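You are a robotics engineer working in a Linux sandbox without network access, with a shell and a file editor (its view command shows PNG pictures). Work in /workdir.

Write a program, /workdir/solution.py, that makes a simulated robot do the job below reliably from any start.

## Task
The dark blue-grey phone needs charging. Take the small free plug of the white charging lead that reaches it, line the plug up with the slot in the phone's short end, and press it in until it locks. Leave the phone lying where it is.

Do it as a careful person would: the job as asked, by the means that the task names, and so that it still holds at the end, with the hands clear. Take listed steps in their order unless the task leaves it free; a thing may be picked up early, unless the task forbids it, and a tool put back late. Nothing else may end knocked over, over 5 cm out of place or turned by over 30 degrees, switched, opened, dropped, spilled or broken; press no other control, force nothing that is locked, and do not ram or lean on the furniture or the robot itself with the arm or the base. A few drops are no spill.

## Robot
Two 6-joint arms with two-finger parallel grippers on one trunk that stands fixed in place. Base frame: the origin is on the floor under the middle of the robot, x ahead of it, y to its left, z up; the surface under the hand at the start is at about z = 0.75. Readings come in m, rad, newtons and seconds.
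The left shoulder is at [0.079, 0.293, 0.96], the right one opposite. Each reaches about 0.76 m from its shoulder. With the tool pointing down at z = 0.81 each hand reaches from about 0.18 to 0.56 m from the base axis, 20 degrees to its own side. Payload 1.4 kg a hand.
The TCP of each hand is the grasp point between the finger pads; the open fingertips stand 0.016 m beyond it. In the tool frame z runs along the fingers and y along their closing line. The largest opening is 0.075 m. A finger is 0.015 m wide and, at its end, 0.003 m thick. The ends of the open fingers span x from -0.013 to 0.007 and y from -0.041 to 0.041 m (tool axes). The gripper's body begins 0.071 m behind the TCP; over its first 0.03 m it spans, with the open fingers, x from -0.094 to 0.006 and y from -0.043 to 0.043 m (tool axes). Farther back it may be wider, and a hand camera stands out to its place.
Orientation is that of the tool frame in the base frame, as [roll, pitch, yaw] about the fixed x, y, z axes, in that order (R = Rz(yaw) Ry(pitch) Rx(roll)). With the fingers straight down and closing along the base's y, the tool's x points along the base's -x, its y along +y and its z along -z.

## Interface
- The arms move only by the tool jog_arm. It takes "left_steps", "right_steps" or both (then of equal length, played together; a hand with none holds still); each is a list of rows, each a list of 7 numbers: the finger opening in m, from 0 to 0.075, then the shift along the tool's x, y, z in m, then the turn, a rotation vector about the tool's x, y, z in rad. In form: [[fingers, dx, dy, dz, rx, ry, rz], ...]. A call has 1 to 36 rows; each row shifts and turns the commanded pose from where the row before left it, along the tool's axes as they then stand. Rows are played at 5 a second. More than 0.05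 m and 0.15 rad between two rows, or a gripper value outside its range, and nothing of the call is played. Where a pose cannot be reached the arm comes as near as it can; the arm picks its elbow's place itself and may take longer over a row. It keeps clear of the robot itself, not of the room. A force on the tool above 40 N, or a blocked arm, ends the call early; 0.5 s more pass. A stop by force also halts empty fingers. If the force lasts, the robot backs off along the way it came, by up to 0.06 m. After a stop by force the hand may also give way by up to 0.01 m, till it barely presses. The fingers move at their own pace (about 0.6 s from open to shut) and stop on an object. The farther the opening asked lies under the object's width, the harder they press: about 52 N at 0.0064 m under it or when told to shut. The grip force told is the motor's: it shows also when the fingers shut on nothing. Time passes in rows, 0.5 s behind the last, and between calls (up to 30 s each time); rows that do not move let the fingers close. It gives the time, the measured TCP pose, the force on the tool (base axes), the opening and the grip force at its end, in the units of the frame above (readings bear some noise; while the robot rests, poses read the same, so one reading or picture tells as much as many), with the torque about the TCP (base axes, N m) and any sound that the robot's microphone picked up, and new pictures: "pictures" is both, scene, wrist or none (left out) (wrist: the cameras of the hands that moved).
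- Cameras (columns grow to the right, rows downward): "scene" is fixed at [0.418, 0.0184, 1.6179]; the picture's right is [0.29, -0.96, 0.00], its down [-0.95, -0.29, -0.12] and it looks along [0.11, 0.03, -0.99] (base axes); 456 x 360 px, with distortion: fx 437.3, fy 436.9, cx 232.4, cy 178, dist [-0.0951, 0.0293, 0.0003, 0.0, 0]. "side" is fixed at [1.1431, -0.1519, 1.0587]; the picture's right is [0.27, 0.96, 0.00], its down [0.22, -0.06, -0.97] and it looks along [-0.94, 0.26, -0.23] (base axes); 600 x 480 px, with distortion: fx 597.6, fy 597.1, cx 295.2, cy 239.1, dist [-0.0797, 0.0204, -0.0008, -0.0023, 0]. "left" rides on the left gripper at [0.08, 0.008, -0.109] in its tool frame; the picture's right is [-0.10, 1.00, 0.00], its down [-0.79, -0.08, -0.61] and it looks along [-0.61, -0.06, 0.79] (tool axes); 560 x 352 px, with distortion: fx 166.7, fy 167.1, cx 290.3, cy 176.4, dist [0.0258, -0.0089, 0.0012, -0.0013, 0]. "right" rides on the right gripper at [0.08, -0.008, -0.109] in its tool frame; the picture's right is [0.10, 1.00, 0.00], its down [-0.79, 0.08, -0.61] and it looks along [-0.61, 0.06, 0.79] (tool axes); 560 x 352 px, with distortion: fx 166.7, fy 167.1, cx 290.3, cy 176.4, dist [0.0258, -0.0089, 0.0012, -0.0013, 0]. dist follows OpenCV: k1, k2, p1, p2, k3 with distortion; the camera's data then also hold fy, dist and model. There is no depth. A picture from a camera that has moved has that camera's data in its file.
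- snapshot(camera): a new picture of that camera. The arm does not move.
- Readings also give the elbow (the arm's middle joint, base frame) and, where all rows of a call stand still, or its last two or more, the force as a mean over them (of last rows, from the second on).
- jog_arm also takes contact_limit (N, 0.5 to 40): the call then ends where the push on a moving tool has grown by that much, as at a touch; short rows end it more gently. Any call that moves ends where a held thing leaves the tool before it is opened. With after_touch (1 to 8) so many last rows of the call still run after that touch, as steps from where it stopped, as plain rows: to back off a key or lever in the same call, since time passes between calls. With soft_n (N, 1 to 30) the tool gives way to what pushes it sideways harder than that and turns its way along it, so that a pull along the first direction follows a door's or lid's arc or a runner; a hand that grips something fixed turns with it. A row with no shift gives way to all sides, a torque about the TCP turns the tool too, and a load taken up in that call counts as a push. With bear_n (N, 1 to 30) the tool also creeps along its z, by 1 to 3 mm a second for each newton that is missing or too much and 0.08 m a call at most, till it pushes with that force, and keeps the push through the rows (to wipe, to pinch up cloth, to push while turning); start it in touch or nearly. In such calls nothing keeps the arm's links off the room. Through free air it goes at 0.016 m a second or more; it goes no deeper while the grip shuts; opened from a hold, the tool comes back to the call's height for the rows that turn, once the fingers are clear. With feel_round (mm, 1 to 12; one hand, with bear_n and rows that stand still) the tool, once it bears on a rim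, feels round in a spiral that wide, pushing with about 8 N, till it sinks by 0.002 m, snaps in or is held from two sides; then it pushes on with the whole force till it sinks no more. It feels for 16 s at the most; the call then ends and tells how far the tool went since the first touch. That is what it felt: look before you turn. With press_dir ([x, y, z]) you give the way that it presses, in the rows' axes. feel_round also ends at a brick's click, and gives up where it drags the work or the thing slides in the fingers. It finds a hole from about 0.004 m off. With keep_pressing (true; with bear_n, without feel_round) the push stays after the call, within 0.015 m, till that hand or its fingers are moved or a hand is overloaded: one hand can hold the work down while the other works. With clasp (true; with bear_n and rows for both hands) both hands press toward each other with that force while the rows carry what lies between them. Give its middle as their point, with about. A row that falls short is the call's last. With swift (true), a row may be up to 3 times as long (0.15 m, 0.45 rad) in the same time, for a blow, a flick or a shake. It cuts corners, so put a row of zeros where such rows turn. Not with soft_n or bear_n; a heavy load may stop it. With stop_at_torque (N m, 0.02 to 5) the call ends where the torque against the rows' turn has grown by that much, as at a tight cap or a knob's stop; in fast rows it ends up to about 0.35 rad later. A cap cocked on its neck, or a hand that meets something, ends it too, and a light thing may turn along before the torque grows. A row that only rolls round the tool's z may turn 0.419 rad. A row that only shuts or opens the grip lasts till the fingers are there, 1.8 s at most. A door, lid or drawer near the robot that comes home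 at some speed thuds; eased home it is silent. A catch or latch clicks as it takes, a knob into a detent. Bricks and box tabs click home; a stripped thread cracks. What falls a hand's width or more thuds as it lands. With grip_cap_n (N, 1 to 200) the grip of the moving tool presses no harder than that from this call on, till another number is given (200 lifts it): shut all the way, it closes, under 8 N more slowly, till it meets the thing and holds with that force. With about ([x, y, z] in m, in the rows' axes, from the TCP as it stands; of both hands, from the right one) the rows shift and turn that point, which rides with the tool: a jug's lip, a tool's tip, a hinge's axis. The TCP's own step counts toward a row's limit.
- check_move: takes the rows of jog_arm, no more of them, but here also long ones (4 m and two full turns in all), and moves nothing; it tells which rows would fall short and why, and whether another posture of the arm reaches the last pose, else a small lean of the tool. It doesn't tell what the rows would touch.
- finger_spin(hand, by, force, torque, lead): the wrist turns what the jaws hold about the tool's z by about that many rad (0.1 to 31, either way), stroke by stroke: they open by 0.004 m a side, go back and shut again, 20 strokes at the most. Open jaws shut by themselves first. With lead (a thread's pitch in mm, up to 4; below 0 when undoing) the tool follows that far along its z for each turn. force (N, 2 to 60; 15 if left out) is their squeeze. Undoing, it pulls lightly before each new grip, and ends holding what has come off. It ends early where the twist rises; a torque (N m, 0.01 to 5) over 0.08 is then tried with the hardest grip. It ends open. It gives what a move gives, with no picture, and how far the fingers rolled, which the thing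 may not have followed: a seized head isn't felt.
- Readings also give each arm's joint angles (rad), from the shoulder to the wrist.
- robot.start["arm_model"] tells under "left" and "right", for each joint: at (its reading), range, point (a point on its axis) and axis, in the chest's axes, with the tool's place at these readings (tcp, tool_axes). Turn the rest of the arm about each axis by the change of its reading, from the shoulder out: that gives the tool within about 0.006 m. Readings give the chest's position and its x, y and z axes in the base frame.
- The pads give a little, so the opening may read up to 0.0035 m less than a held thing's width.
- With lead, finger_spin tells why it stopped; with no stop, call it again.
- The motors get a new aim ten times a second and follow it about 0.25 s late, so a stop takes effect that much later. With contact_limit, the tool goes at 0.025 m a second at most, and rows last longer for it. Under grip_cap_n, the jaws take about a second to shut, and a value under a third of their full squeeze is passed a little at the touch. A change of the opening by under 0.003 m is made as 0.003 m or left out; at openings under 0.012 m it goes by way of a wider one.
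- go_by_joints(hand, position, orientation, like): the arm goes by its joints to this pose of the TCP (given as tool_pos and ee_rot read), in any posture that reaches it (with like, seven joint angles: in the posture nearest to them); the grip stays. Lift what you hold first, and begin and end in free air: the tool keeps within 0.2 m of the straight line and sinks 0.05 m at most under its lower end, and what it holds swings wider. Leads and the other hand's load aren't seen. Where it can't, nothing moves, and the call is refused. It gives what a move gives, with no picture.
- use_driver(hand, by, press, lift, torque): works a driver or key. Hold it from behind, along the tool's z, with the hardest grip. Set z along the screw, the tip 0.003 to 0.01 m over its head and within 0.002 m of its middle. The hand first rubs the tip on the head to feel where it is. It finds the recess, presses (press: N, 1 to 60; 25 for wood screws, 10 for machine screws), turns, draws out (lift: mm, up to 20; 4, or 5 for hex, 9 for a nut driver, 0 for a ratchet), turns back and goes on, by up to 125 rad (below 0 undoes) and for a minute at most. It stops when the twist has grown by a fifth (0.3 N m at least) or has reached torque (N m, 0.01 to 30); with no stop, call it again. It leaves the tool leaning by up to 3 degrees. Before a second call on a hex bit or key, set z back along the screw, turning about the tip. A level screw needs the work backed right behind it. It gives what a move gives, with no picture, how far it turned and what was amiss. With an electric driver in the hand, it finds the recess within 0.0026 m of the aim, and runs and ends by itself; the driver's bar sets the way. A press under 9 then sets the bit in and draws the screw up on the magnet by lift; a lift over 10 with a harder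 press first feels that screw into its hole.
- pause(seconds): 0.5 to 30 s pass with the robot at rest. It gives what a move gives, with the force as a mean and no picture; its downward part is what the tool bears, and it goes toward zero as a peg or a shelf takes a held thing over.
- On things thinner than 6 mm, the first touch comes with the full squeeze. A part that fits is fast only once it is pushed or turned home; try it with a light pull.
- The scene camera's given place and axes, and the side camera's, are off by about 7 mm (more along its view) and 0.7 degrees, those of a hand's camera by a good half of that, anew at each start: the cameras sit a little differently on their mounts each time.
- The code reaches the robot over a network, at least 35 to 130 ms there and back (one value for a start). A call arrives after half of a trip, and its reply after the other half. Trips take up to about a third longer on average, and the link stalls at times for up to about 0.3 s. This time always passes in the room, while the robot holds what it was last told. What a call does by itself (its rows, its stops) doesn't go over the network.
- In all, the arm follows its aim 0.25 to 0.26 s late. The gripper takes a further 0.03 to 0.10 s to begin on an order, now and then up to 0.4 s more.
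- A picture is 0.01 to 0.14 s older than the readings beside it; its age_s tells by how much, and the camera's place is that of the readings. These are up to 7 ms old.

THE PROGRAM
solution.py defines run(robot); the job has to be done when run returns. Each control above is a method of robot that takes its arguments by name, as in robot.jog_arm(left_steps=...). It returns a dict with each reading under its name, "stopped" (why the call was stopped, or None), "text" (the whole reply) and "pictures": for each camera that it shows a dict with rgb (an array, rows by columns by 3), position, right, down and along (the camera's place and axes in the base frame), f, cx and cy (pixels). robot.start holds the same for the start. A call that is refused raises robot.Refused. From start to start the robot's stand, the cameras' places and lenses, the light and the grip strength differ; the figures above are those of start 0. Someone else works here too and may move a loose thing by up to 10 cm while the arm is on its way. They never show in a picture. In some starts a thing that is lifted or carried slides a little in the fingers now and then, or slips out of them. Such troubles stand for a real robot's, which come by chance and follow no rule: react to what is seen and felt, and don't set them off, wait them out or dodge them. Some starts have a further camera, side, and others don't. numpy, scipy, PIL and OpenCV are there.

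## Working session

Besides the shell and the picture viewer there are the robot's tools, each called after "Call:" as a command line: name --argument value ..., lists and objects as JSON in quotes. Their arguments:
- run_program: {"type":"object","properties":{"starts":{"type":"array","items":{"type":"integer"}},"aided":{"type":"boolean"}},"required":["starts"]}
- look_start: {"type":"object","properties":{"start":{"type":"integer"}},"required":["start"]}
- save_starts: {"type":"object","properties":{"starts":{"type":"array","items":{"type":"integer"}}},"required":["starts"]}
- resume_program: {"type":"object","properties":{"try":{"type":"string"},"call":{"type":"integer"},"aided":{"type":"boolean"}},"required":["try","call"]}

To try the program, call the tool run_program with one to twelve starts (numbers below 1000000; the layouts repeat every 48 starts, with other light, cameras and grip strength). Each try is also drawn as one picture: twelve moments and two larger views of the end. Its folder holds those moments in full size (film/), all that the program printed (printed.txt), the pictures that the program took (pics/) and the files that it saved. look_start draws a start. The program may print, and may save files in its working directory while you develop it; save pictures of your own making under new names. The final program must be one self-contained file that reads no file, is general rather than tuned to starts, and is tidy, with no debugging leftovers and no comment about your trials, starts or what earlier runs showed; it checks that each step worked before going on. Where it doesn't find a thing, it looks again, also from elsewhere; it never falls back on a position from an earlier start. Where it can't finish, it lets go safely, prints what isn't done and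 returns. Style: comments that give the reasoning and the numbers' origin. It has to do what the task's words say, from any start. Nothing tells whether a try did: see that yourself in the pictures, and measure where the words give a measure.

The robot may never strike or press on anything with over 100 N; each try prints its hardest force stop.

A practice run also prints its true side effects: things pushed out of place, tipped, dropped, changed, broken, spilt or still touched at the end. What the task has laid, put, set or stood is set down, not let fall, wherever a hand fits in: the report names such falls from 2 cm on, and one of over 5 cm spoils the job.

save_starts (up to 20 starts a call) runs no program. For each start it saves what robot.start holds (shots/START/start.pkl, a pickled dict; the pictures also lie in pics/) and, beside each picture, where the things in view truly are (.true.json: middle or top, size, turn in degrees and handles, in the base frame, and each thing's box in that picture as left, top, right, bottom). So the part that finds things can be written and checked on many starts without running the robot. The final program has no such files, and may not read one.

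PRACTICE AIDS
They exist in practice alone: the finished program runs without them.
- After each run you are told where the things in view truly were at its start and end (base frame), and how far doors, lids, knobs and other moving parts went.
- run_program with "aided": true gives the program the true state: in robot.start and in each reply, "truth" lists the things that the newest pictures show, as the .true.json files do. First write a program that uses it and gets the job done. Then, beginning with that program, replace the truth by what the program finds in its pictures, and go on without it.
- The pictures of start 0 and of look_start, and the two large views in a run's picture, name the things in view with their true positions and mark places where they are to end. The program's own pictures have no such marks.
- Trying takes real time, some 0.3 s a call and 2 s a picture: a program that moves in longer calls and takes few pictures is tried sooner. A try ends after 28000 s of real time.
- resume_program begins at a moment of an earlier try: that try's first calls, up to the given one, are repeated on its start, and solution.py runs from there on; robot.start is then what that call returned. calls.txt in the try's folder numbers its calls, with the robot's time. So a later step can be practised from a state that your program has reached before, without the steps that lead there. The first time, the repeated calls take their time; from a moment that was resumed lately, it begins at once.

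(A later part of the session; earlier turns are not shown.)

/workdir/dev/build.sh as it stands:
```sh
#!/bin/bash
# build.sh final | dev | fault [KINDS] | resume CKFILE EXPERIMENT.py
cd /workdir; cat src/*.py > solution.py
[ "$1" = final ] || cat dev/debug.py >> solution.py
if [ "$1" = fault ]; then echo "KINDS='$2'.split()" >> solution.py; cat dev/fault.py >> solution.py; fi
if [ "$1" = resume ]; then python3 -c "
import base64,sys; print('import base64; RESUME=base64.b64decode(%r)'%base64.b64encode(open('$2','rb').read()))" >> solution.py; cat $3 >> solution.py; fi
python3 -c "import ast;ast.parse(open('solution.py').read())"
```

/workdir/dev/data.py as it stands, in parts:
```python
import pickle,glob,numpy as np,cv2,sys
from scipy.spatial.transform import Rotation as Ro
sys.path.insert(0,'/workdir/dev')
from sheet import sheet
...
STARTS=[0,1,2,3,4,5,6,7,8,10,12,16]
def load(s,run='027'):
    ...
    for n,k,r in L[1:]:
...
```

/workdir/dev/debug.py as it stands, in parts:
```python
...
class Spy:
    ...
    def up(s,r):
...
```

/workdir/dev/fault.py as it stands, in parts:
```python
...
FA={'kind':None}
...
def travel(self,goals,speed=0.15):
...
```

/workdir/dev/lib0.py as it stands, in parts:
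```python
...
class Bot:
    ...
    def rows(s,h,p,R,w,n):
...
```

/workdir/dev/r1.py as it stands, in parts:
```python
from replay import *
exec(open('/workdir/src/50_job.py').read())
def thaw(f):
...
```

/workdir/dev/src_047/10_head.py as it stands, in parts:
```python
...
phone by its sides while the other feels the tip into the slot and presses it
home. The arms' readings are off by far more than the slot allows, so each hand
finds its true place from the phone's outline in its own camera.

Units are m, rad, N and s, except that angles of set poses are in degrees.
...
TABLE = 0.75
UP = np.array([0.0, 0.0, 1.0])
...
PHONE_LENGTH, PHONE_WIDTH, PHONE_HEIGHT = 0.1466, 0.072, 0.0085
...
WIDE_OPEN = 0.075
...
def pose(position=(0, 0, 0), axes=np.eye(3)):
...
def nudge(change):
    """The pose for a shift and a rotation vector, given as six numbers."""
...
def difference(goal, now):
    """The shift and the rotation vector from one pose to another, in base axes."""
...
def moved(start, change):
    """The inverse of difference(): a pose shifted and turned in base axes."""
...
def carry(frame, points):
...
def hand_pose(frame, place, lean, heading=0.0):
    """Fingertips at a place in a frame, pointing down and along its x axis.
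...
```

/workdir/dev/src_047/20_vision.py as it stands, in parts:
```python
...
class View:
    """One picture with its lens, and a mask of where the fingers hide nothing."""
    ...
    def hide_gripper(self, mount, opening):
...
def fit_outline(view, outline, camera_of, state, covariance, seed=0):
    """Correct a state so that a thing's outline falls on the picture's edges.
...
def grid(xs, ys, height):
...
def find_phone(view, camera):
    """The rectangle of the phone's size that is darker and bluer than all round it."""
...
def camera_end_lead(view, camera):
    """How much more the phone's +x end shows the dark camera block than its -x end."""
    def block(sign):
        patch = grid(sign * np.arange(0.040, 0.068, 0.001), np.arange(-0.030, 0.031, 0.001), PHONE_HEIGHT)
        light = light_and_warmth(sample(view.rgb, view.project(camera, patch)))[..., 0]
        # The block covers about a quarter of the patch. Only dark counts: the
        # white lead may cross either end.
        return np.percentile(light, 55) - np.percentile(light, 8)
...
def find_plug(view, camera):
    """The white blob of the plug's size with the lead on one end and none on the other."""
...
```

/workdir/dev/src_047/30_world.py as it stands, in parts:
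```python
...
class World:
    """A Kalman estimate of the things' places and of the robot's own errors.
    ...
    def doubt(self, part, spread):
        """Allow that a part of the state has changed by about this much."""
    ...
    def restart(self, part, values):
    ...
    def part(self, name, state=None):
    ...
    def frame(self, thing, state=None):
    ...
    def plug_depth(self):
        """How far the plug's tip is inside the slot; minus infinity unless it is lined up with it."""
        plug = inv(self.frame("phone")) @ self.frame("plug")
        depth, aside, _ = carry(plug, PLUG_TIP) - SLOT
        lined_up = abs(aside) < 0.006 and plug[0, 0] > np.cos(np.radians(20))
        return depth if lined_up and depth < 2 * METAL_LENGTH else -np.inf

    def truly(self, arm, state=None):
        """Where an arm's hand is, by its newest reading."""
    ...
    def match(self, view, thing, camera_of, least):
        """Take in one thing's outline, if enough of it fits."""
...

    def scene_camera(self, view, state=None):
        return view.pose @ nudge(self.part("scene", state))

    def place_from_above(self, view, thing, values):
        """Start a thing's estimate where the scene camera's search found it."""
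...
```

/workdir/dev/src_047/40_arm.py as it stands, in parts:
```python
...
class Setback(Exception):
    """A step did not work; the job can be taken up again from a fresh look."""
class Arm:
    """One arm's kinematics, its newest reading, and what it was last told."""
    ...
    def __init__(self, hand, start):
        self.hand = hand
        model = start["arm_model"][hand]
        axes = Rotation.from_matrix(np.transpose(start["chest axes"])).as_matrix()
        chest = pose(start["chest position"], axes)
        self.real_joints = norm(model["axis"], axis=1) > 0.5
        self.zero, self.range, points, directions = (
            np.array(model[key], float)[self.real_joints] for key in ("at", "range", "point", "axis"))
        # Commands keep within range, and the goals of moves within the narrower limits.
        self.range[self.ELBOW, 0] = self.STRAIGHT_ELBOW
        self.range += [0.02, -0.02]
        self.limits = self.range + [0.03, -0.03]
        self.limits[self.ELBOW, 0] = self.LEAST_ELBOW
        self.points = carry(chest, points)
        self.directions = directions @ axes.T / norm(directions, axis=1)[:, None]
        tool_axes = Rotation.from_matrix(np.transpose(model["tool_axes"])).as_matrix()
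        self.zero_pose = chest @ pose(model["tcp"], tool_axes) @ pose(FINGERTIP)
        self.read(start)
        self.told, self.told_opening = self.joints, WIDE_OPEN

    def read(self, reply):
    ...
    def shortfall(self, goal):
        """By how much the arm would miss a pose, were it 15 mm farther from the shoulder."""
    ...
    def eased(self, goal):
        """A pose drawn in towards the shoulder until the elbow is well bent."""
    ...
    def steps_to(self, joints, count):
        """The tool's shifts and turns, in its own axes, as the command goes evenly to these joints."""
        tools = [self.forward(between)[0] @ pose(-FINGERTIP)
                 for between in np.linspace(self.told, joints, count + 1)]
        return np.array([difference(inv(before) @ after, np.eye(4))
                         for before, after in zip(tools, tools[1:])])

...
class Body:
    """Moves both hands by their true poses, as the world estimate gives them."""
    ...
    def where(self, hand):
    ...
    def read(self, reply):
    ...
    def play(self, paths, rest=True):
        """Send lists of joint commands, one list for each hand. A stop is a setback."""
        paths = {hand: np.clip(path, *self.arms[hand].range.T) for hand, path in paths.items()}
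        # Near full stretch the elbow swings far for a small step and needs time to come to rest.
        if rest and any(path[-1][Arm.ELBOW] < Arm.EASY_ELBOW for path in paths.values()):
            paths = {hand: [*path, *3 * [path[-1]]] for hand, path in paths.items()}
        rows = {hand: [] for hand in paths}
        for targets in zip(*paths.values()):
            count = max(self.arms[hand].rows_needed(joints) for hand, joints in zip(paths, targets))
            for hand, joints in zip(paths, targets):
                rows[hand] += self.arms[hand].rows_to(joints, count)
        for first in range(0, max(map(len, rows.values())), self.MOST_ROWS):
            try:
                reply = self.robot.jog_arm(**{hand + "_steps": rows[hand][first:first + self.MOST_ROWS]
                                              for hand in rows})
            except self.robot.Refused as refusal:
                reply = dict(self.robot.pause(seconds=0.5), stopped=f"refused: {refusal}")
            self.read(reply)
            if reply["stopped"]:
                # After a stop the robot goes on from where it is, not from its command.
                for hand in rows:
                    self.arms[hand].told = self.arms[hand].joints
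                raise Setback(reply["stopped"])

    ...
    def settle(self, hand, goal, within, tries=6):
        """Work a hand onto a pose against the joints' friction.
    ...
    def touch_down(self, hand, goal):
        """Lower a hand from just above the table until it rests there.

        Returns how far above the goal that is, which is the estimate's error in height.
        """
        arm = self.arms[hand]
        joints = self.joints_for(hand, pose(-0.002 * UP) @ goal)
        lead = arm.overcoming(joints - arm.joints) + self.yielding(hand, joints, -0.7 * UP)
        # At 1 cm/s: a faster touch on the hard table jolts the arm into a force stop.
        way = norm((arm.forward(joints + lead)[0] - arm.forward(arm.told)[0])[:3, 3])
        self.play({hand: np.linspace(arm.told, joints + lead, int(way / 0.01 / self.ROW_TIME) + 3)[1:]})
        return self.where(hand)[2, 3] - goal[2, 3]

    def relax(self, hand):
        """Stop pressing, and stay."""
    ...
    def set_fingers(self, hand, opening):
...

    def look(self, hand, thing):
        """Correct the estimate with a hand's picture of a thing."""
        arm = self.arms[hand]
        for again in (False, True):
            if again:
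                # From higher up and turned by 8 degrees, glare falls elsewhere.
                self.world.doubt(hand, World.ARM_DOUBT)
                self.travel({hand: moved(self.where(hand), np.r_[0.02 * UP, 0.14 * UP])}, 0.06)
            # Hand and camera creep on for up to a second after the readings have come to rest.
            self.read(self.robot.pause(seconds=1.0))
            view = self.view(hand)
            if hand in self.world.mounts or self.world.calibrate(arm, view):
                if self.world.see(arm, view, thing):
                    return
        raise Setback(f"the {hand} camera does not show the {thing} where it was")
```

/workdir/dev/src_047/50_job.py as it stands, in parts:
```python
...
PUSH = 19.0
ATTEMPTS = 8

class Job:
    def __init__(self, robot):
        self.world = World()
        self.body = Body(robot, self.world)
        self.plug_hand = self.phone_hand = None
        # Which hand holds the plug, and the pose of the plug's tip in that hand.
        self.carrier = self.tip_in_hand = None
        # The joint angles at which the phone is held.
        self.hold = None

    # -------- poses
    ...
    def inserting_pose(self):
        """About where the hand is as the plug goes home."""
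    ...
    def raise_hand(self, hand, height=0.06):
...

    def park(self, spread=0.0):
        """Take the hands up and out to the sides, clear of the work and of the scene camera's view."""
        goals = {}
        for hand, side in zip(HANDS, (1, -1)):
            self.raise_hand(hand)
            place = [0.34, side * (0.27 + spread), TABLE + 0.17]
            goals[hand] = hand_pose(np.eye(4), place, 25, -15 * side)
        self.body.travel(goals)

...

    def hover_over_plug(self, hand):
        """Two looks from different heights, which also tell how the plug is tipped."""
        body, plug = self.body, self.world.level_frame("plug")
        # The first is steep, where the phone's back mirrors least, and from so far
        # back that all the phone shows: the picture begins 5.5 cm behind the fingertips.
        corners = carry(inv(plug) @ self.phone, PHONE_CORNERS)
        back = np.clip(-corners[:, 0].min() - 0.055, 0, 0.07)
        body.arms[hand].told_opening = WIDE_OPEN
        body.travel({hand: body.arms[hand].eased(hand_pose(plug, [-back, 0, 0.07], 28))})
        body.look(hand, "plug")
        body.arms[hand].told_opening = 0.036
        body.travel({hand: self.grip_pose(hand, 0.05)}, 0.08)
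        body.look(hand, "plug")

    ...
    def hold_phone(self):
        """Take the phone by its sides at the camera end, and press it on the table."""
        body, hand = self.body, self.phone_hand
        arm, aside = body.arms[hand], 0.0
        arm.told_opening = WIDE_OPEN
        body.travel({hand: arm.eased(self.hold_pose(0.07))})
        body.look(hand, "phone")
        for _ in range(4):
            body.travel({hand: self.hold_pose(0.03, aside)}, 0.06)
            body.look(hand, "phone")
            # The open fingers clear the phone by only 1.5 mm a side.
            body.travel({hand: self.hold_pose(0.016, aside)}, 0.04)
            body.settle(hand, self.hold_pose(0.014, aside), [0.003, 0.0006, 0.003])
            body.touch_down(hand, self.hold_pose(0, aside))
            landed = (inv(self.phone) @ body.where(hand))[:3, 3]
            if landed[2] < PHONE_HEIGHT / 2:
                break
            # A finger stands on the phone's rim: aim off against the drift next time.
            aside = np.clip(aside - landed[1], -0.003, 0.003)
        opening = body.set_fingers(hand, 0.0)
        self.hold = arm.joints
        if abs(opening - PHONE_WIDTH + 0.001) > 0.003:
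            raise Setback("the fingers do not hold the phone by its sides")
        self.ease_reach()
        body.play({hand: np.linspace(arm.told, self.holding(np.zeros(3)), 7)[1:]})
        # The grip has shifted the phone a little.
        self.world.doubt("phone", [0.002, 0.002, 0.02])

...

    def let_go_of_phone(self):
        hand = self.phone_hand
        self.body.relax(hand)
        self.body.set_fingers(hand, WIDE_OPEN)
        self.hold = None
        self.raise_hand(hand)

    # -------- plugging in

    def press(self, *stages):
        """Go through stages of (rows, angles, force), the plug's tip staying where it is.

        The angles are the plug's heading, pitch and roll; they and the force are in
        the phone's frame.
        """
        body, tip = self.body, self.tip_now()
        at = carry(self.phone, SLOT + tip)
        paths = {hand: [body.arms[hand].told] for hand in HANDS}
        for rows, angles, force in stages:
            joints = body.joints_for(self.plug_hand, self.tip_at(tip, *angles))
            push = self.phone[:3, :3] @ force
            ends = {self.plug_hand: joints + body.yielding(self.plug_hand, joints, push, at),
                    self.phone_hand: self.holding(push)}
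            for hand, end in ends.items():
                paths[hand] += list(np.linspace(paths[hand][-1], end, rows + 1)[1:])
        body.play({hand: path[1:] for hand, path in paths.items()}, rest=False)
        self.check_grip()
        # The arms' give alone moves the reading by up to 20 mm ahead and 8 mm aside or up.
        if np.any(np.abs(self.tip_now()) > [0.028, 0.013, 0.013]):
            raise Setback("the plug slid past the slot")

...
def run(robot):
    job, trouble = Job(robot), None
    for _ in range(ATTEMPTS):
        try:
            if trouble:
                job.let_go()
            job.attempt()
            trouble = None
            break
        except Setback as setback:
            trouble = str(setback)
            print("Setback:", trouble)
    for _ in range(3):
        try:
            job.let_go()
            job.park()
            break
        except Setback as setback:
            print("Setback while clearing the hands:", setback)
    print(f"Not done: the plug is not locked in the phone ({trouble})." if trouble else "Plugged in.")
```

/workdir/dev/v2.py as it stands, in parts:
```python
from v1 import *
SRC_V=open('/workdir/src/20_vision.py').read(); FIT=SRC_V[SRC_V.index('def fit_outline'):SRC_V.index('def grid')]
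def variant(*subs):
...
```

```bash
cd /workdir
python3 - <<'E'
import glob,re
for d in sorted(glob.glob('runs/04[4-8]_*')):
    t=open(d+'/trace.txt').read()
    a,b=len(re.findall(r'^survey',t,re.M)),t.count("'camera': 'scene'")
    if a!=b: print(d,a,b)
E
python3 - <<'E'
import re
def sub(path,old,new):
    s=open(path).read(); assert s.count(old)==1,(path,old,s.count(old)); open(path,'w').write(s.replace(old,new))
W='/workdir/src/30_world.py'; A='/workdir/src/40_arm.py'; J='/workdir/src/50_job.py'
s=open(W).read()
i=s.index('    def scene_camera('); 
s=s[:i]+'''    def place_from_above(self, view, thing, camera_of, values):
        """Start a thing's estimate where a search of a picture found it."""
        self.restart(thing, values)
        # What a camera shows is off by that camera's own error: tie the two together.
        point = self.frame(thing)[:3, 3]
        seen = carry(inv(camera_of(self.state)), point)
        unit = np.eye(len(self.state))
        tie = unit.copy()
        for k in range(self.PARTS["phone"].start):
            camera = camera_of(self.state + 1e-4 * unit[k])
            ray = camera[:3, :3] @ seen
            shifted = camera[:3, 3] + ray * (point[2] - camera[2, 3]) / ray[2]
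            tie[self.PARTS[thing], k][:2] = (shifted - point)[:2] / 1e-4
        self.covariance = tie @ self.covariance @ tie.T
        return self.match(view, thing, camera_of, 0.5)

    def survey_phone(self, view, camera_of):
        # The whole outline scores about 0.9; parts of the robot reach 0.7.
        score, place = find_phone(view, camera_of(self.state))
        if score < 0.72 or not self.place_from_above(view, "phone", camera_of, place):
            return False
        lead = camera_end_lead(view, inv(self.frame("phone")) @ camera_of(self.state))
        if lead < 0:
            self.part("phone")[2] += np.pi
        return abs(lead) > 0.06

    def survey_plug(self, view, camera_of):
        score, place = find_plug(view, camera_of(self.state))
        # A plug beside the phone lies half its width off, and one in the slot 10 mm.
        off_middle = np.abs(carry(inv(self.frame("phone")), [*place[:2], TABLE])[:2])
        on_phone = np.all(off_middle < [PHONE_LENGTH / 2 - 0.003, PHONE_WIDTH / 2 + 0.004])
        self.plug_floor = TABLE + PHONE_HEIGHT * on_phone
        # The plug scores about 0.8; bends and crossings of the lead reach 0.55.
        return score > 0.6 and self.place_from_above(view, "plug", camera_of, [*place, 0.03])

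    def survey(self, view, arm=None):
        """Find phone and plug anew, in a picture of the scene camera or of this arm's."""
        def scene_camera(state):
            return view.pose @ nudge(self.part("scene", state))

        camera_of = self.hand_camera(arm, view) if arm else scene_camera
        return self.survey_phone(view, camera_of) and self.survey_plug(view, camera_of)

    def calibrate(self, arm, view):
        """Find how a hand's camera really sits, from its wide open fingers."""
        stated = inv(arm.reading) @ view.pose
        change, _, share = fit_outline(view, finger_outline, lambda x: stated @ nudge(x),
                                       np.zeros(6), np.diag(np.repeat([0.004, 0.006], 3) ** 2))
        if share > 0.7:
            self.mounts[arm.hand] = stated @ nudge(change)
        return share > 0.7

    def hand_camera(self, arm, view):
        """Get ready for a hand's picture. Returns its camera's pose as a function of the state."""
        # Play in the gears changes the reading's error by some 2 mm with any move,
        # and by more as the posture changes.
        step = difference(arm.reading, self.last_look.get(arm.hand, arm.reading))
        way = norm(step[:3]) + 0.1 * norm(step[3:])
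        self.doubt(arm.hand, min(0.15 + 1.5 * way, 0.45) * self.ARM_DOUBT)
        self.last_look[arm.hand] = arm.reading
        mount = self.mounts[arm.hand]
        view.hide_gripper(mount, arm.opening)
        return lambda state: self.truly(arm, state) @ mount

    def see(self, arm, view, thing):
        """Take in a hand's picture. Returns whether the thing is where it was expected."""
        camera_of = self.hand_camera(arm, view)
        # The phone's long outline tells best where the hand is, so it always comes first.
        found = self.match(view, "phone", camera_of, 0.6)
        # A reading is off by some 2 cm at worst. If it seems far more, the phone has been moved.
        if norm((self.truly(arm) - arm.reading)[:2, 3]) > 0.035:
            return False
        return found if thing == "phone" else self.match(view, thing, camera_of, 0.5)

'''
open(W,'w').write(s)

s=open(A).read(); i=s.index('    def look(self')
s=s[:i]+'''    def hand_view(self, hand):
        """A picture from a hand at rest; None if its camera's mount cannot be made out."""
        # Hand and camera creep on for up to a second after the readings have come to rest.
        self.read(self.robot.pause(seconds=1.0))
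        view = self.view(hand)
        known = hand in self.world.mounts or self.world.calibrate(self.arms[hand], view)
        return view if known else None

    def look(self, hand, thing):
        """Correct the estimate with a hand's picture of a thing."""
        for again in (False, True):
            if again:
                # From higher up and turned by 8 degrees, glare falls elsewhere.
                self.world.doubt(hand, World.ARM_DOUBT)
                self.travel({hand: moved(self.where(hand), np.r_[0.02 * UP, 0.14 * UP])}, 0.06)
            view = self.hand_view(hand)
            if view and self.world.see(self.arms[hand], view, thing):
                return
        raise Setback(f"the {hand} camera does not show the {thing} where it was")

'''
open(A,'w').write(s)

s=open(J).read(); i=s.index('    def park('); j=s.index('    def hover_over_plug')
s=s[:i]+'''    def park(self):
        """Take the hands up and out to the sides, out of the work and the scene camera's view."""
        goals = {}
        for hand, side in zip(HANDS, (1, -1)):
            self.raise_hand(hand)
            goals[hand] = hand_pose(np.eye(4), [0.34, 0.27 * side, TABLE + 0.17], 25, -15 * side)
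        self.body.travel(goals)

    def survey_by_hand(self, hand):
        """Search from over the table, where a hand's camera sees as finely as the scene camera."""
        arm, side = self.body.arms[hand], 1 if hand == "left" else -1
        arm.told_opening = WIDE_OPEN
        self.body.travel({hand: hand_pose(np.eye(4), [0.52, 0.03 * side, TABLE + 0.1], 12)})
        view = self.body.hand_view(hand)
        found = view and self.world.survey(view, arm)
        self.park()
        return found

    def survey(self):
        """Find phone and plug from above, and share out the work between the hands."""
        self.park()
        if not (self.world.survey(self.body.view("scene")) or any(map(self.survey_by_hand, HANDS))):
            raise Setback("the phone or the plug is not to be seen")
        self.plug_hand, self.phone_hand = sorted(
            HANDS, key=lambda hand: self.body.arms[hand].shortfall(self.inserting_pose()))

'''+s[j:]
open(J,'w').write(s)
sub(J,'''        # The joint angles at which the phone is held.
        self.hold = None
''','''        # The joint angles at which the phone is held, and the pose in which it was taken.
        self.hold = self.taken_at = None
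''')
sub(J,'''        self.hold = arm.joints
        if abs''','''        self.hold, self.taken_at = arm.joints, body.where(hand)
        if abs''')
sub(J,'''    def let_go_of_phone(self):
        hand = self.phone_hand
        self.body.relax(hand)
        self.body.set_fingers(hand, WIDE_OPEN)
        self.hold = None
        self.raise_hand(hand)
''','''    def let_go_of_phone(self):
        """Slide the phone back by the few mm and degrees that it has moved, and release it."""
        body, hand = self.body, self.phone_hand
        body.relax(hand)
        # Aimed 1 mm low, so that the phone stays on the table.
        body.settle(hand, pose(-0.001 * UP) @ self.taken_at, [0.002, 0.002, 0.004], 4)
        body.set_fingers(hand, WIDE_OPEN)
        self.hold = None
        self.raise_hand(hand)
''')
E
cat >> dev/fault.py <<'E'
_view=Body.view
def view(self,camera):
    v=_view(self,camera)
    if camera=='scene' and FA['kind']=='blind': v.rgb[:]=100
    return v
Body.view=view
E
dev/build.sh fault blind; awk 'length>100{print FILENAME":"FNR": "length}' src/*.py
```

```text
src/20_vision.py:250: 106
src/30_world.py:58: 102
src/40_arm.py:29: 102
src/40_arm.py:103: 103
src/40_arm.py:167: 103
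src/40_arm.py:224: 104
src/50_job.py:396: 102
```

Call:
run_program --starts '[96,97,98,99]' --aided true

```text
start 96: the program ran to its end; ended at 142 s after 81 calls; force stops 0; side effects: none; picture: runs/049_start96/film.png
truly, at the start (base frame, m): phone lead plug middle [0.64, 0.13, 0.753], turned -90.0 degrees; phone middle [0.58, 0.063, 0.754], turned -180.0 degrees; storage box lid middle [0.737, 0.416, 0.827], turned to 182.3 degrees (shut 0.0, open 182.0); ink pad middle [0.584, -0.397, 0.757], turned -94.0 degrees
truly, at the end (base frame, m): phone lead plug middle [0.64, 0.13, 0.753], turned -90.0 degrees; phone middle [0.58, 0.063, 0.754], turned -180.0 degrees; ink pad middle [0.584, -0.397, 0.757], turned -94.0 degrees; ink pad lid middle [0.66, -0.403, 0.753], turned to 179.5 degrees (shut 0.0, open 180.0); storage box lid middle [0.737, 0.416, 0.827], turned to 182.3 degrees (shut 0.0, open 182.0)
truly, parts that move: storage box lid turns from 0 (shut) to 182 (open) degrees: 182.3 at the start, 182.3 to 182.3 on the way, 182.3 at the end; ink pad lid turns from 0 (shut) to 180 (open) degrees: 179.5 at the start, 179.5 to 179.5 on the way, 179.5 at the end
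Setback: the phone or the plug is not to be seen
Setback: the phone or the plug is not to be seen
Setback: the phone or the plug is not to be seen
Setback: the phone or the plug is not to be seen
Setback: the phone or the plug is not to be seen
Setback: the phone or the plug is not to be seen
Setback: the phone or the plug is not to be seen
Setback: the phone or the plug is not to be seen
Not done: the plug is not locked in the phone (the phone or the plug is not to be seen).

start 97: the program ran to its end; ended at 146 s after 79 calls; force stops 0; side effects: none; picture: runs/049_start97/film.png
truly, at the start (base frame, m): phone lead plug middle [0.59, 0.03, 0.753], turned -90.0 degrees; phone middle [0.53, -0.037, 0.754], turned 180.0 degrees; storage box lid middle [0.687, 0.316, 0.827], turned to 182.3 degrees (shut 0.0, open 182.0)
truly, at the end (base frame, m): phone lead plug middle [0.528, -0.119, 0.754], turned 0.0 degrees; phone middle [0.527, -0.036, 0.754], turned -180.0 degrees; ink pad middle [0.534, -0.498, 0.757], turned -94.0 degrees; storage box lid middle [0.687, 0.316, 0.827], turned to 182.3 degrees (shut 0.0, open 182.0); ink pad lid middle [0.61, -0.503, 0.753], turned to 179.5 degrees (shut 0.0, open 180.0); storage box middle [0.678, 0.461, 0.798], turned -87.0 degrees
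truly, parts that move: storage box lid turns from 0 (shut) to 182 (open) degrees: 182.3 at the start, 182.3 to 182.3 on the way, 182.3 at the end; ink pad lid turns from 0 (shut) to 180 (open) degrees: 179.5 at the start, 179.5 to 179.5 on the way, 179.5 at the end; black pen button slides from 0 (shut) to 7 (open) mm: -0 at the start, -0 to -0 on the way, -0 at the end
Setback: the plug is not in the slot
Plugged in.

start 98: the program ran to its end; ended at 227 s after 120 calls; force stops 0; side effects: none; picture: runs/049_start98/film.png
truly, at the start (base frame, m): phone lead plug middle [0.64, 0.08, 0.753], turned -90.0 degrees; phone middle [0.58, 0.013, 0.754], turned -180.0 degrees
truly, at the end (base frame, m): phone lead plug middle [0.583, -0.068, 0.754], turned 1.0 degrees; phone middle [0.582, 0.016, 0.754], turned -179.0 degrees; ink pad middle [0.584, -0.447, 0.757], turned -94.0 degrees; ink pad lid middle [0.66, -0.453, 0.753], turned to 179.5 degrees (shut 0.0, open 180.0); storage box lid middle [0.737, 0.366, 0.827], turned to 182.3 degrees (shut 0.0, open 182.0)
truly, parts that move: ink pad lid turns from 0 (shut) to 180 (open) degrees: 179.5 at the start, 179.5 to 179.5 on the way, 179.5 at the end; storage box lid turns from 0 (shut) to 182 (open) degrees: 182.3 at the start, 182.3 to 182.3 on the way, 182.3 at the end
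Setback: the phone or the plug is not to be seen
Setback: the phone or the plug is not to be seen
Plugged in.

start 99: the program ran to its end; ended at 230 s after 135 calls; force stops 0; side effects: none; picture: runs/049_start99/film.png
truly, at the start (base frame, m): phone lead plug middle [0.54, 0.08, 0.753], turned -90.0 degrees; phone middle [0.48, 0.013, 0.754], turned 180.0 degrees; ink pad middle [0.484, -0.448, 0.757], turned -94.0 degrees; ink pad lid middle [0.56, -0.453, 0.753], turned to 179.5 degrees (shut 0.0, open 180.0); storage box lid middle [0.637, 0.366, 0.827], turned to 182.3 degrees (shut 0.0, open 182.0)
truly, at the end (base frame, m): phone lead plug middle [0.48, -0.069, 0.754], turned 1.0 degrees; phone middle [0.478, 0.014, 0.754], turned -179.0 degrees; ink pad middle [0.484, -0.448, 0.757], turned -94.0 degrees; storage box lid middle [0.637, 0.366, 0.827], turned to 182.3 degrees (shut 0.0, open 182.0); ink pad lid middle [0.56, -0.453, 0.753], turned to 179.5 degrees (shut 0.0, open 180.0); storage box middle [0.628, 0.511, 0.798], turned -87.0 degrees; rubber stamp middle [0.7, -0.43, 0.789], turned -82.0 degrees
truly, parts that move: ink pad lid turns from 0 (shut) to 180 (open) degrees: 179.5 at the start, 179.5 to 179.5 on the way, 179.5 at the end; storage box lid turns from 0 (shut) to 182 (open) degrees: 182.3 at the start, 182.3 to 182.3 on the way, 182.3 at the end
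Setback: the plug slid past the slot
Setback: the plug is not in the slot
Plugged in.
```

```bash
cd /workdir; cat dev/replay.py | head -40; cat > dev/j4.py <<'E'
# offline: the hand-camera survey on logged pictures
import sys,glob,pickle,numpy as np,cv2
src=''.join(open(f).read() for f in sorted(glob.glob('/workdir/src/*.py'))); exec(src)
ims=[]
for d in sorted(glob.glob('/workdir/runs/'+sys.argv[1]+'*')):
    L=pickle.load(open(d+'/log.pkl','rb')); start=pickle.load(open('/workdir/shots/0/start.pkl','rb')); n=0
    for i,(name,k,r) in enumerate(L):
        if name=='snapshot' and k['camera']!='scene' and L[i-1][2][k['camera']+'_tool_pos'][2]>0.85:
            h=k['camera']; w=World(); arm=Arm(h,dict(start,**{a:L[i-1][2][a] for a in('chest position','chest axes')})); arm.read(L[i-1][2]); v=View(r['pictures'][h]); c=w.calibrate(arm,v)
            if not c: print('no calib'); continue
            cam=w.hand_camera(arm,v); s,p=find_phone(v,cam(w.state)); ok=w.place_from_above(v,'phone',cam,p); lead=camera_end_lead(v,inv(w.frame('phone'))@cam(w.state))
            s2,p2=find_plug(v,cam(w.state)); ok2=w.survey_plug(v,cam); T=r['T']
            print(d[-7:],i,h,f'phone {s:.2f}',p.round(3),ok,f'lead {lead:.2f} plug {s2:.2f}',p2.round(3),ok2,'T',T['phone']['centre'][:2],T['phone lead plug']['centre'][:2])
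            n+=1
            if n<=2: ims.append(r['pictures'][h]['rgb'][:240])
            if n>=int(sys.argv[2]): break
ims=ims[:len(ims)//2*2]
cv2.imwrite('/workdir/view/a.png',np.vstack([np.hstack(ims[i:i+2]) for i in range(0,len(ims),2)])[...,::-1])
E
python3 dev/j4.py 049 4
```

```text
# replay the looks of a logged run at the World level
import sys,re; sys.path.insert(0,'/workdir/dev')
from data import *
SRC='/workdir/src'
for f in ('10_head','20_vision','30_world','40_arm'): exec(open(f'{SRC}/{f}.py').read())
START=pickle.load(open(sorted(glob.glob('/workdir/shots/*/start.pkl'))[0],'rb'))
def events(run):
    ev=[]; 
    for l in open(f'/workdir/runs/{run}/trace.txt'):
        m=re.match(r" +(\d+) snapshot \{'camera': '(\w+)'",l)
        if m: ev.append([m[2],int(m[1]),'phone'])
        elif l.startswith('      fit plug') and ev: ev[-1][2]='plug'
        elif l.strip()=='let_go': ev.append(['let_go',0,''])
        elif l.startswith(('feel_into_slot',)): ev.append(['held',0,''])
    return ev
def overlay(w,arm,v,crop=(90,0,470,190),s=1.8,txt=''):
    im=show(v.lens['rgb'],crop,s,txt=txt); cam=w.truly(arm)@w.mounts[arm.hand]
    for thing,o in (('phone',phone_outline),('plug',plug_outline)):
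        c=inv(w.frame(thing))@cam; p=v.project(c,o(v,c)[0])
        for x,y in (p-crop[:2]+.5)*s: cv2.circle(im,(int(x),int(y)),1,(0,0,255),-1)
    return im
def replay(run,until=999,each=None):
    L=pickle.load(open(f'/workdir/runs/{run}/log.pkl','rb')); w=World(); arms={h:Arm(h,START) for h in HANDS}
    for cam,c,thing in events(run):
        if c>until: break
        if cam=='let_go':
            for h in HANDS: w.restart(h,0.)
        elif cam=='held': w.doubt('phone',[.002,.002,.02])
        else:
            r=L[c-1][2]; v=View(r['pictures'][cam]); last=[x[2] for x in L[:c] if 'left_tool_pos' in x[2]][-1]
            for a in arms.values(): a.read(last)
            if cam=='scene': ok=w.survey_phone(v) and w.survey_plug(v)
            else:
                ok=(cam in w.mounts or w.calibrate(arms[cam],v)) and w.see(arms[cam],v,thing)
                if not ok: w.doubt(cam,World.ARM_DOUBT)
            if each: each(w,arms.get(cam),v,c,thing,ok,r['T'])
    return w
if __name__=='__main__':
    T=[]
    for a in sys.argv[1:]:
start96 4 left phone 0.61 [0.568 0.058 1.606] True lead 0.05 plug 0.53 [0.634 0.134 0.   ] False T [0.58, 0.063] [0.64, 0.13]
start96 8 right phone 0.64 [0.576 0.058 1.606] True lead 0.35 plug 0.55 [0.643 0.129 0.   ] False T [0.58, 0.063] [0.64, 0.13]
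start96 14 left phone 0.62 [0.568 0.06  1.606] True lead 0.06 plug 0.54 [0.631 0.135 0.   ] False T [0.58, 0.063] [0.64, 0.13]
start96 18 right phone 0.65 [0.578 0.058 1.606] True lead 0.35 plug 0.54 [0.642 0.129 0.   ] False T [0.58, 0.063] [0.64, 0.13]
start97 4 left phone 0.84 [ 0.538 -0.042  1.676] True lead 0.29 plug 0.76 [0.588 0.032 0.   ] True T [0.53, -0.037] [0.59, 0.03]
start97 64 left phone 0.93 [ 0.534 -0.042  1.676] True lead 0.36 plug 0.77 [ 0.543 -0.121  1.571] True T [0.527, -0.036] [0.528, -0.119]
start97 70 left phone 0.93 [ 0.534 -0.042  1.676] True lead 0.34 plug 0.77 [ 0.543 -0.123  1.745] True T [0.527, -0.036] [0.528, -0.119]
start98 4 left phone 0.79 [0.568 0.01  1.676] True lead 0.33 plug 0.73 [0.633 0.088 0.   ] True T [0.58, 0.013] [0.64, 0.08]
start98 26 left phone 0.70 [0.576 0.014 1.606] True lead 0.41 plug 0.81 [ 0.518 -0.04   0.524] True T [0.58, 0.013] [0.514, -0.038]
start98 30 right phone 0.71 [0.574 0.01  1.606] True lead 0.13 plug 0.80 [ 0.519 -0.038  0.524] True T [0.58, 0.013] [0.514, -0.038]
start98 36 left phone 0.80 [0.576 0.01  1.606] True lead 0.36 plug 0.82 [ 0.517 -0.036  0.524] True T [0.58, 0.013] [0.514, -0.038]
start99 4 left phone 0.90 [0.48  0.008 1.536] True lead 0.41 plug 0.76 [0.537 0.076 0.   ] True T [0.48, 0.013] [0.54, 0.08]
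start99 60 left phone 0.94 [0.478 0.006 1.536] True lead 0.46 plug 0.72 [ 0.46  -0.078  1.222] True T [0.479, 0.013] [0.466, -0.077]
start99 120 left phone 0.95 [0.478 0.008 1.606] True lead 0.46 plug 0.77 [ 0.476 -0.07   1.571] True T [0.478, 0.014] [0.48, -0.069]
start99 126 left phone 0.94 [0.48  0.006 1.606] True lead 0.46 plug 0.78 [ 0.478 -0.071  1.571] True T [0.478, 0.014] [0.48, -0.069]
```

View /workdir/view/a.png

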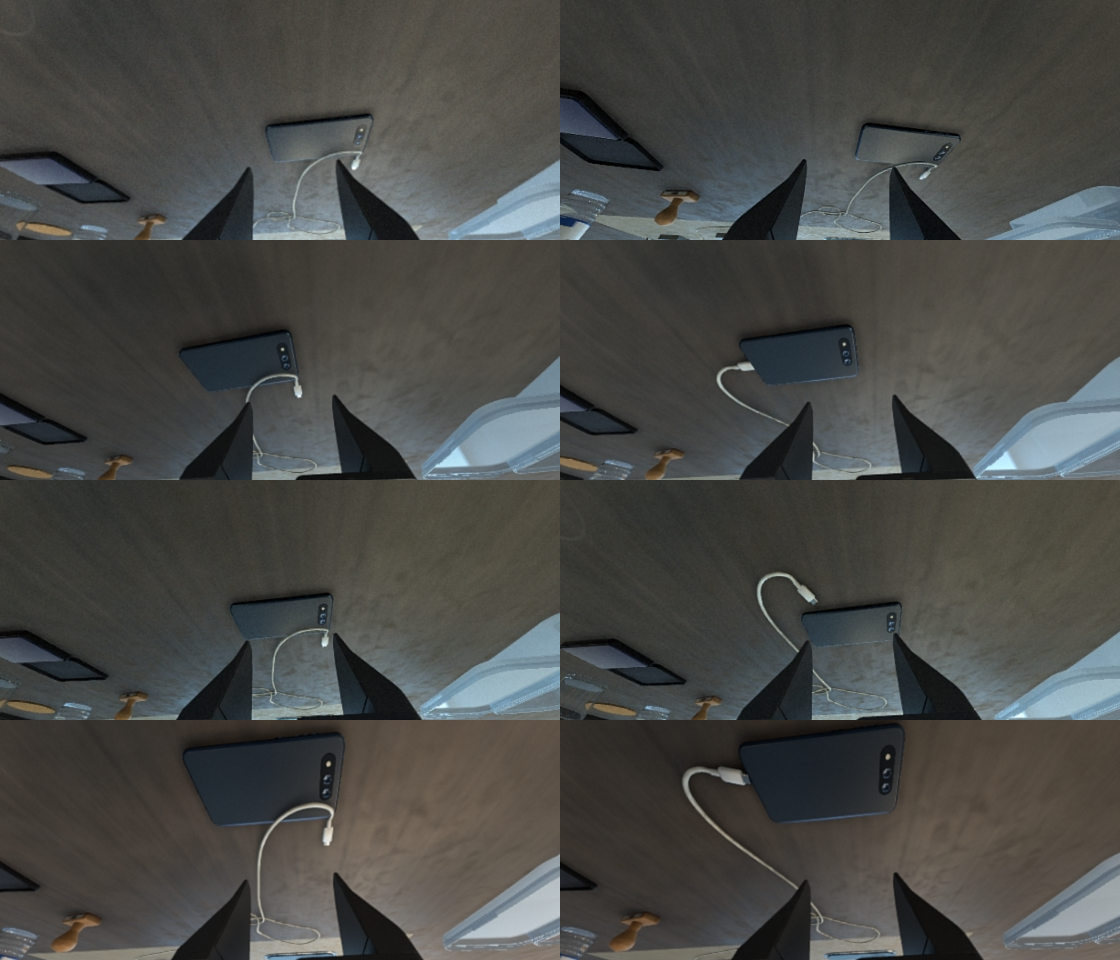

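```bash
cd /workdir; sed -n '/^feel_into_slot/,/^let_go/p' runs/049_start99/trace.txt | awk '/^let_go/{exit}1' | sed -E 's/ l[0-9]+ \[[^]]*\] l[0-9.]+ r[-0-9.]+ h[-0-9.]+ lead \[[^]]*\] d[0-9]+ q3 [0-9.]+ F\[[^]]*\] w7[0-9.]+//; s/lead \[[^]]*\] //' | cut -c1-220; grep -n "fit" runs/049_start99/trace.txt | head -14 | cut -c1-200;  python3 dev/j3.py 049_start9[789]
```

```text
feel_into_slot
   31 pause {'seconds': 1.0}
   32 snapshot {'camera': 'right'}
      fit phone_outline 0.85 0.84 depth -inf L[-0.1 1.0 -3.4][1.8 0.6 1.0] R[1.5 -2.1 -1.4][-1.3 -2.8 1.7] ph [479.8 10.0] 90.1 plug [537.8 75.4][-2.6 -0.0]
   33 t57 r4 [-101.7 2.2 9.1] l40.0 r0.3 h-10.0 d4 q3 1.70 F[-4.7 -0.6 1.6] w10.7 tip [-8.5 -1.4 7.1] T tip [-7.8 -2.9 8.2] y-10 p-2 ph [480.0 13.0 754.0] 0 90 z9-16/9
touch_down
   34 t59 r11 [-100.8 1.9 0.1] l40.0 r0.4 h-10.0 d14 q3 1.70 F[-3.5 -2.4 4.4] w10.7 tip [-7.6 -1.7 -1.9] T tip [-6.8 -3.9 -0.8] y-10 p-2 ph [480.0 13.0 754.0] 0 90 z1-8/9
settle
   35 t60 r1 [-99.0 -0.9 0.2] l40.2 r-0.2 h-10.6 d15 q3 1.71 F[0.5 -1.6 5.4] w10.7 tip [-5.8 -4.7 -1.7] T tip [-4.8 -7.1 -0.5] y-11 p-1 ph [480.0 13.0 754.0] 0 90 z1-8/9
   36 t61 r1 [-98.9 -0.8 0.1] l40.2 r-0.2 h-10.5 d17 q3 1.71 F[-1.1 -2.9 4.5] w10.7 tip [-5.7 -4.5 -1.8] T tip [-4.8 -7.1 -0.5] y-11 p-1 ph [480.0 13.0 754.0] 0 90 z1-8/9
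   37 t62 r1 [-98.4 -1.0 0.5] l40.2 r-0.4 h-10.3 d19 q3 1.71 F[0.0 -2.6 5.4] w10.7 tip [-5.2 -4.7 -1.4] T tip [-4.8 -7.1 -0.5] y-11 p-1 ph [480.0 13.0 754.0] 0 90 z1-8/9
settle
   38 t62 r1 [-94.4 -1.3 0.4] l40.3 r-0.8 h-10.2 d20 q3 1.71 F[-2.2 -2.9 6.5] w10.7 tip [-1.1 -5.0 -1.5] T tip [-0.8 -7.9 -0.5] y-10 p-1 ph [480.0 13.0 754.0] 0 90 z1-8/9
   39 t63 r1 [-94.4 -1.3 0.6] l40.3 r-0.8 h-10.3 d20 q3 1.71 F[-1.4 -3.0 5.4] w10.7 tip [-1.1 -5.0 -1.3] T tip [-0.8 -7.9 -0.5] y-10 p-1 ph [480.0 13.0 754.0] 0 90 z1-8/9
   40 t64 r1 [-94.4 -1.3 0.4] l40.1 r-0.5 h-10.9 d20 q3 1.71 F[1.5 -3.5 4.8] w10.7 tip [-1.1 -5.2 -1.5] T tip [-0.8 -8.1 -0.5] y-11 p-1 ph [480.0 13.0 754.0] 0 90 z1-8/9
settle
   41 t65 r1 [-94.1 -1.3 0.6] l39.5 r-0.4 h-10.6 d16 q3 1.69 F[-7.0 -5.9 2.8] w10.7 tip [-0.8 -5.1 -1.6] T tip [-0.8 -8.1 -0.8] y-11 p-2 ph [480.0 13.0 754.0] 0 90 z1-8/9
   42 t66 r1 [-94.1 -1.2 0.3] l39.5 r-0.4 h-10.8 d21 q3 1.70 F[-0.1 -4.1 5.6] w10.7 tip [-0.9 -5.0 -1.9] T tip [-0.8 -8.1 -0.8] y-11 p-2 ph [480.0 13.0 754.0] 0 90 z1-8/9
   43 t66 r1 [-94.1 -1.3 0.4] l39.5 r-0.5 h-10.8 d21 q3 1.70 F[3.4 -3.5 5.5] w10.7 tip [-0.9 -5.2 -1.8] T tip [-0.8 -8.1 -0.8] y-11 p-2 ph [480.0 13.0 754.0] 0 90 z1-8/9
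press (3, ((-10.0), -4), (7, 0, -3))
   44 t68 r5 [-92.7 -0.5 1.0] l39.6 r-0.0 h-9.9 d30 q3 1.68 F[-2.3 -7.0 4.1] w10.7 tip [0.6 -4.0 -1.1] T tip [-0.8 -6.9 -0.8] y-10 p-2 ph [480.0 13.0 754.0] 0 90 z1-8/9
press (7, ((-10.0), -3), (6, (0.0), -3))
   45 t72 r15 [-92.5 -0.5 0.9] l41.8 r0.3 h-10.1 d26 q3 1.70 F[-2.0 -6.9 4.0] w10.7 tip [0.7 -4.1 -0.5] T tip [-0.8 -7.1 -0.2] y-11 p0 ph [480.0 13.0 754.0] 0 90 z1-8/9
press (7, ((-10.0), -3), (6, (2.0), -3))
   46 t75 r15 [-92.5 2.1 0.7] l41.8 r0.8 h-10.2 d35 q3 1.71 F[-0.8 -7.2 2.7] w10.7 tip [0.7 -1.5 -0.6] T tip [-0.8 -5.1 0.8] y-11 p0 ph [480.0 13.0 754.0] 0 90 z1-8/9
press (2, ([-10.,   2.,   0.]), (5, (3.0), -0.7))
   47 t77 r8 [-92.6 6.5 0.7] l45.3 r0.5 h-9.8 d35 q3 1.77 F[-2.7 -5.7 3.6] w10.7 tip [0.4 3.1 0.6] T tip [-1.8 -0.9 2.0] y-10 p4 ph [480.0 14.0 754.0] 0 90 z1-9/9
press (2, ([-10.,   2.,   0.]), (5, (4.5), -0.7))
   48 t80 r8 [-92.3 18.9 0.9] l44.8 r2.0 h-9.7 d38 q3 1.81 F[-4.7 -6.5 3.5] w10.7 tip [0.7 15.3 0.6] T tip [-1.8 11.1 1.7] y-10 p3 ph [480.0 14.0 754.0] 0 90 z1-9/9
12:      fit finger_outline 0.99 0.99 depth -inf [-0.4 -0.5 -0.6 -0.6 -0.9 -2.1]
13:      fit phone_outline 0.90 0.90 depth -inf L[-2.1 2.3 -3.1][0.7 0.5 -0.9] R[0.0 0.0 0.0][-0.0 0.0 -0.0] ph [475.9 11.6] 88.3 plug [0.0 0.0][0.0 0.0]
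14:      fit plug_outline 0.84 0.83 depth -inf L[-2.2 3.2 -2.9][0.9 0.5 -0.5] R[0.0 0.0 0.0][-0.0 0.0 -0.0] ph [476.0 12.7] 88.7 plug [535.2 78.1][-4.6 1.5]
23:      fit finger_outline 0.94 0.94 depth -inf [3.4 0.2 3.9 -0.9 0.9 -3.0]
24:      fit phone_outline 0.84 0.83 depth -inf L[-1.4 -2.5 -2.7][0.5 0.7 0.1] R[-0.4 -5.6 -0.4][-3.3 -1.0 1.0] ph [477.2 6.9] 89.2 plug [535.9 72.7][-4.1 1.5]
25:      fit plug_outline 0.84 0.84 depth -inf L[-1.3 -2.2 -2.9][0.5 0.7 -0.4] R[-0.8 -5.1 0.1][-3.1 -1.0 0.8] ph [476.9 7.6] 88.8 plug [536.1 73.0][-4.1 -0.1]
29:      fit phone_outline 0.91 0.90 depth -inf L[-1.2 -2.3 -2.8][0.5 0.7 -0.4] R[-3.0 -4.9 -0.3][-3.8 -0.8 0.4] ph [476.9 7.5] 88.8 plug [536.1 72.8][-4.1 -0.1]
30:      fit plug_outline 0.79 0.79 depth -inf L[-1.3 -2.2 -2.7][0.6 0.7 -0.4] R[-3.1 -5.1 -0.2][-3.8 -1.0 0.1] ph [476.7 7.5] 88.7 plug [536.3 73.0][-3.9 -1.4]
49:      fit phone_outline 0.99 0.98 depth -inf L[-2.2 0.2 -4.0][1.5 0.5 -0.0] R[-2.6 -2.1 -6.2][-3.1 -1.2 0.8] ph [476.7 8.0] 88.9 plug [536.0 73.7][-3.7 0.0]
53:      fit phone_outline 0.97 0.97 depth -inf L[-2.2 0.4 -3.4][1.8 0.6 0.1] R[-2.6 -2.0 -6.2][-3.1 -1.2 0.8] ph [476.6 8.1] 89.0 plug [535.8 73.9][-3.6 0.0]
67:      fit phone_outline 0.85 0.84 depth -inf L[-0.1 1.0 -3.4][1.8 0.6 1.0] R[1.5 -2.1 -1.4][-1.3 -2.8 1.7] ph [479.8 10.0] 90.1 plug [537.8 75.4][-2.6 -0.0]
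120:      fit phone_outline 0.91 0.91 depth -inf L[-1.4 2.2 -3.1][0.8 0.3 -1.4] R[-0.0 0.0 0.0][-0.0 0.0 -0.0] ph [475.9 12.1] 88.5 plug [537.8 75.4][-2.6 -0.0]
121:      fit plug_outline 0.64 0.64 depth -inf L[-2.7 3.5 -3.0][1.1 0.5 -1.7] R[-0.0 0.0 0.0][-0.0 0.0 -0.0] ph [474.1 14.3] 88.1 plug [457.1 -75.6][74.2 2.3]
130:      fit phone_outline 0.68 0.68 depth -inf L[0.0 2.0 -2.8][1.0 0.6 -1.0] R[2.1 1.7 -3.4][-0.1 -1.4 0.9] ph [477.9 13.5] 88.7 plug [461.8 -76.5][74.8 2.3]
start97 [530 -37] hold[-1 -1  0] ease[-1 -1  0] feel[-2  0 -1] pres[-1  1 -1] let_lug[-1  1 -1] let_one[-3  1  0] top 9
start98 [580  13] hold[0 0 0] ease[ 0  0 -2] feel[-1  3 -3] pres[-1  5 -3] let_lug[-1  5 -3] let_one[2 3 1] top 9
start99 [480  13] hold[-2  0  1] ease[-2  0  1] feel[-2  1  1] let_lug[-2  1  1] let_one[-2  1  1] pres[-2  1  1] top 10
```

```bash
cd /workdir; python3 - <<'E'
def sub(path,old,new):
    s=open(path).read(); assert s.count(old)==1,(path,old,s.count(old)); open(path,'w').write(s.replace(old,new))
H='/workdir/src/10_head.py'; V='/workdir/src/20_vision.py'; W='/workdir/src/30_world.py'; A='/workdir/src/40_arm.py'; J='/workdir/src/50_job.py'
s=open(J).read(); i=s.index('    def survey_by_hand('); j=s.index('        self.plug_hand, self.phone_hand = sorted')
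s=s[:i]+'''    def survey_by_hand(self, hand):
        """Search from 10 cm over the table, where a hand sees as finely as the scene camera."""
        body, found = self.body, False
        arm, aside = body.arms[hand], 0.03 if hand == "left" else -0.03
        arm.told_opening = WIDE_OPEN
        # The phone stands out only where it is seen steeply, so try near and far.
        for ahead in (0.52, 0.60):
            if not found:
                goal = hand_pose(np.eye(4), [ahead, aside, TABLE + 0.1], 12)
                body.travel({hand: arm.eased(goal)})
                view = body.hand_view(hand)
                found = view and self.world.survey(view, arm)
        self.park()
        return found

    def survey(self):
        """Find phone and plug from above, and share out the work between the hands."""
        self.park()
        if not (self.world.survey(self.body.view("scene")) or any(map(self.survey_by_hand, HANDS))):
            raise Setback("the phone or the plug is not to be seen")
'''+s[j:]
open(J,'w').write(s)
sub(V,'''        patch = grid(sign * np.arange(0.040, 0.068, 0.001), np.arange(-0.030, 0.031, 0.001), PHONE_HEIGHT)
''','''        patch = grid(sign * np.arange(40, 68) / 1000, np.arange(-30, 31) / 1000, PHONE_HEIGHT)
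''')
sub(W,'''"""How far the plug's tip is inside the slot; minus infinity unless it is lined up with it."""''','''"""How far the plug's tip is inside the slot; minus infinity unless it is lined up."""''')
sub(A,'''            np.array(model[key], float)[self.real_joints] for key in ("at", "range", "point", "axis"))
''','''            np.array(model[key], float)[self.real_joints]
            for key in ("at", "range", "point", "axis"))
''')
sub(A,'''"""The tool's shifts and turns, in its own axes, as the command goes evenly to these joints."""''','''"""The tool's steps, in its own axes, as the command goes evenly to these joints."""''')
sub(A,'''            try:
                reply = self.robot.jog_arm(**{hand + "_steps": rows[hand][first:first + self.MOST_ROWS]
                                              for hand in rows})
''','''            steps = {hand + "_steps": rows[hand][first:first + self.MOST_ROWS] for hand in rows}
            try:
                reply = self.robot.jog_arm(**steps)
''')
sub(A,'''        self.play({hand: np.linspace(arm.told, joints + lead, int(way / 0.01 / self.ROW_TIME) + 3)[1:]})
''','''        rows = int(way / 0.01 / self.ROW_TIME) + 2
        self.play({hand: np.linspace(arm.told, joints + lead, rows + 1)[1:]})
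''')
sub(J,'''    print(f"Not done: the plug is not locked in the phone ({trouble})." if trouble else "Plugged in.")
''','''    if trouble:
        print(f"Not done: the plug is not locked in the phone ({trouble}).")
    else:
        print("Plugged in.")
''')
sub(J,'''by up to 20 mm ahead and 8 mm aside or up.''','''by up to 22 mm ahead and 9 mm aside or up.''')
sub(J,'ATTEMPTS = 8','ATTEMPTS = 10')
sub(H,'''home. The arms' readings are off by far more than the slot allows, so each hand
finds its true place from the phone's outline in its own camera.
''','''home; whatever the phone has shifted by then is undone before it is let go. The
arms' readings are off by far more than the slot allows, so each hand finds its
true place from the phone's outline in its own camera.
''')
E
awk 'length>100{print FILENAME":"FNR": "length}' src/*.py; for f in src/*.py; do tail -c 30 $f | od -c | tail -3 | head -2; done; dev/build.sh fault "blind phone_late"
```

```text
0000000   n   p   .   d   i   a   g   (   [   -   1   .   0   ,       1
0000020   .   0   ,       -   1   .   0   ]   )   )  \n  \n  \n
0000000   a   n   s   (   n   p   .   a   r   a   n   g   e   (   0   ,
0000020       3   6   0   ,       1   0   )   )   )  \n  \n  \n
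0000000   v   i   e   w   ,       t   h   i   n   g   ,       c   a   m
0000020   e   r   a   _   o   f   ,       0   .   5   )  \n  \n
0000000   w       t   h   e       {   t   h   i   n   g   }       w   h
0000020   e   r   e       i   t       w   a   s   "   )  \n  \n
0000000  \n                                   p   r   i   n   t   (   "
0000020   P   l   u   g   g   e   d       i   n   .   "   )  \n
```

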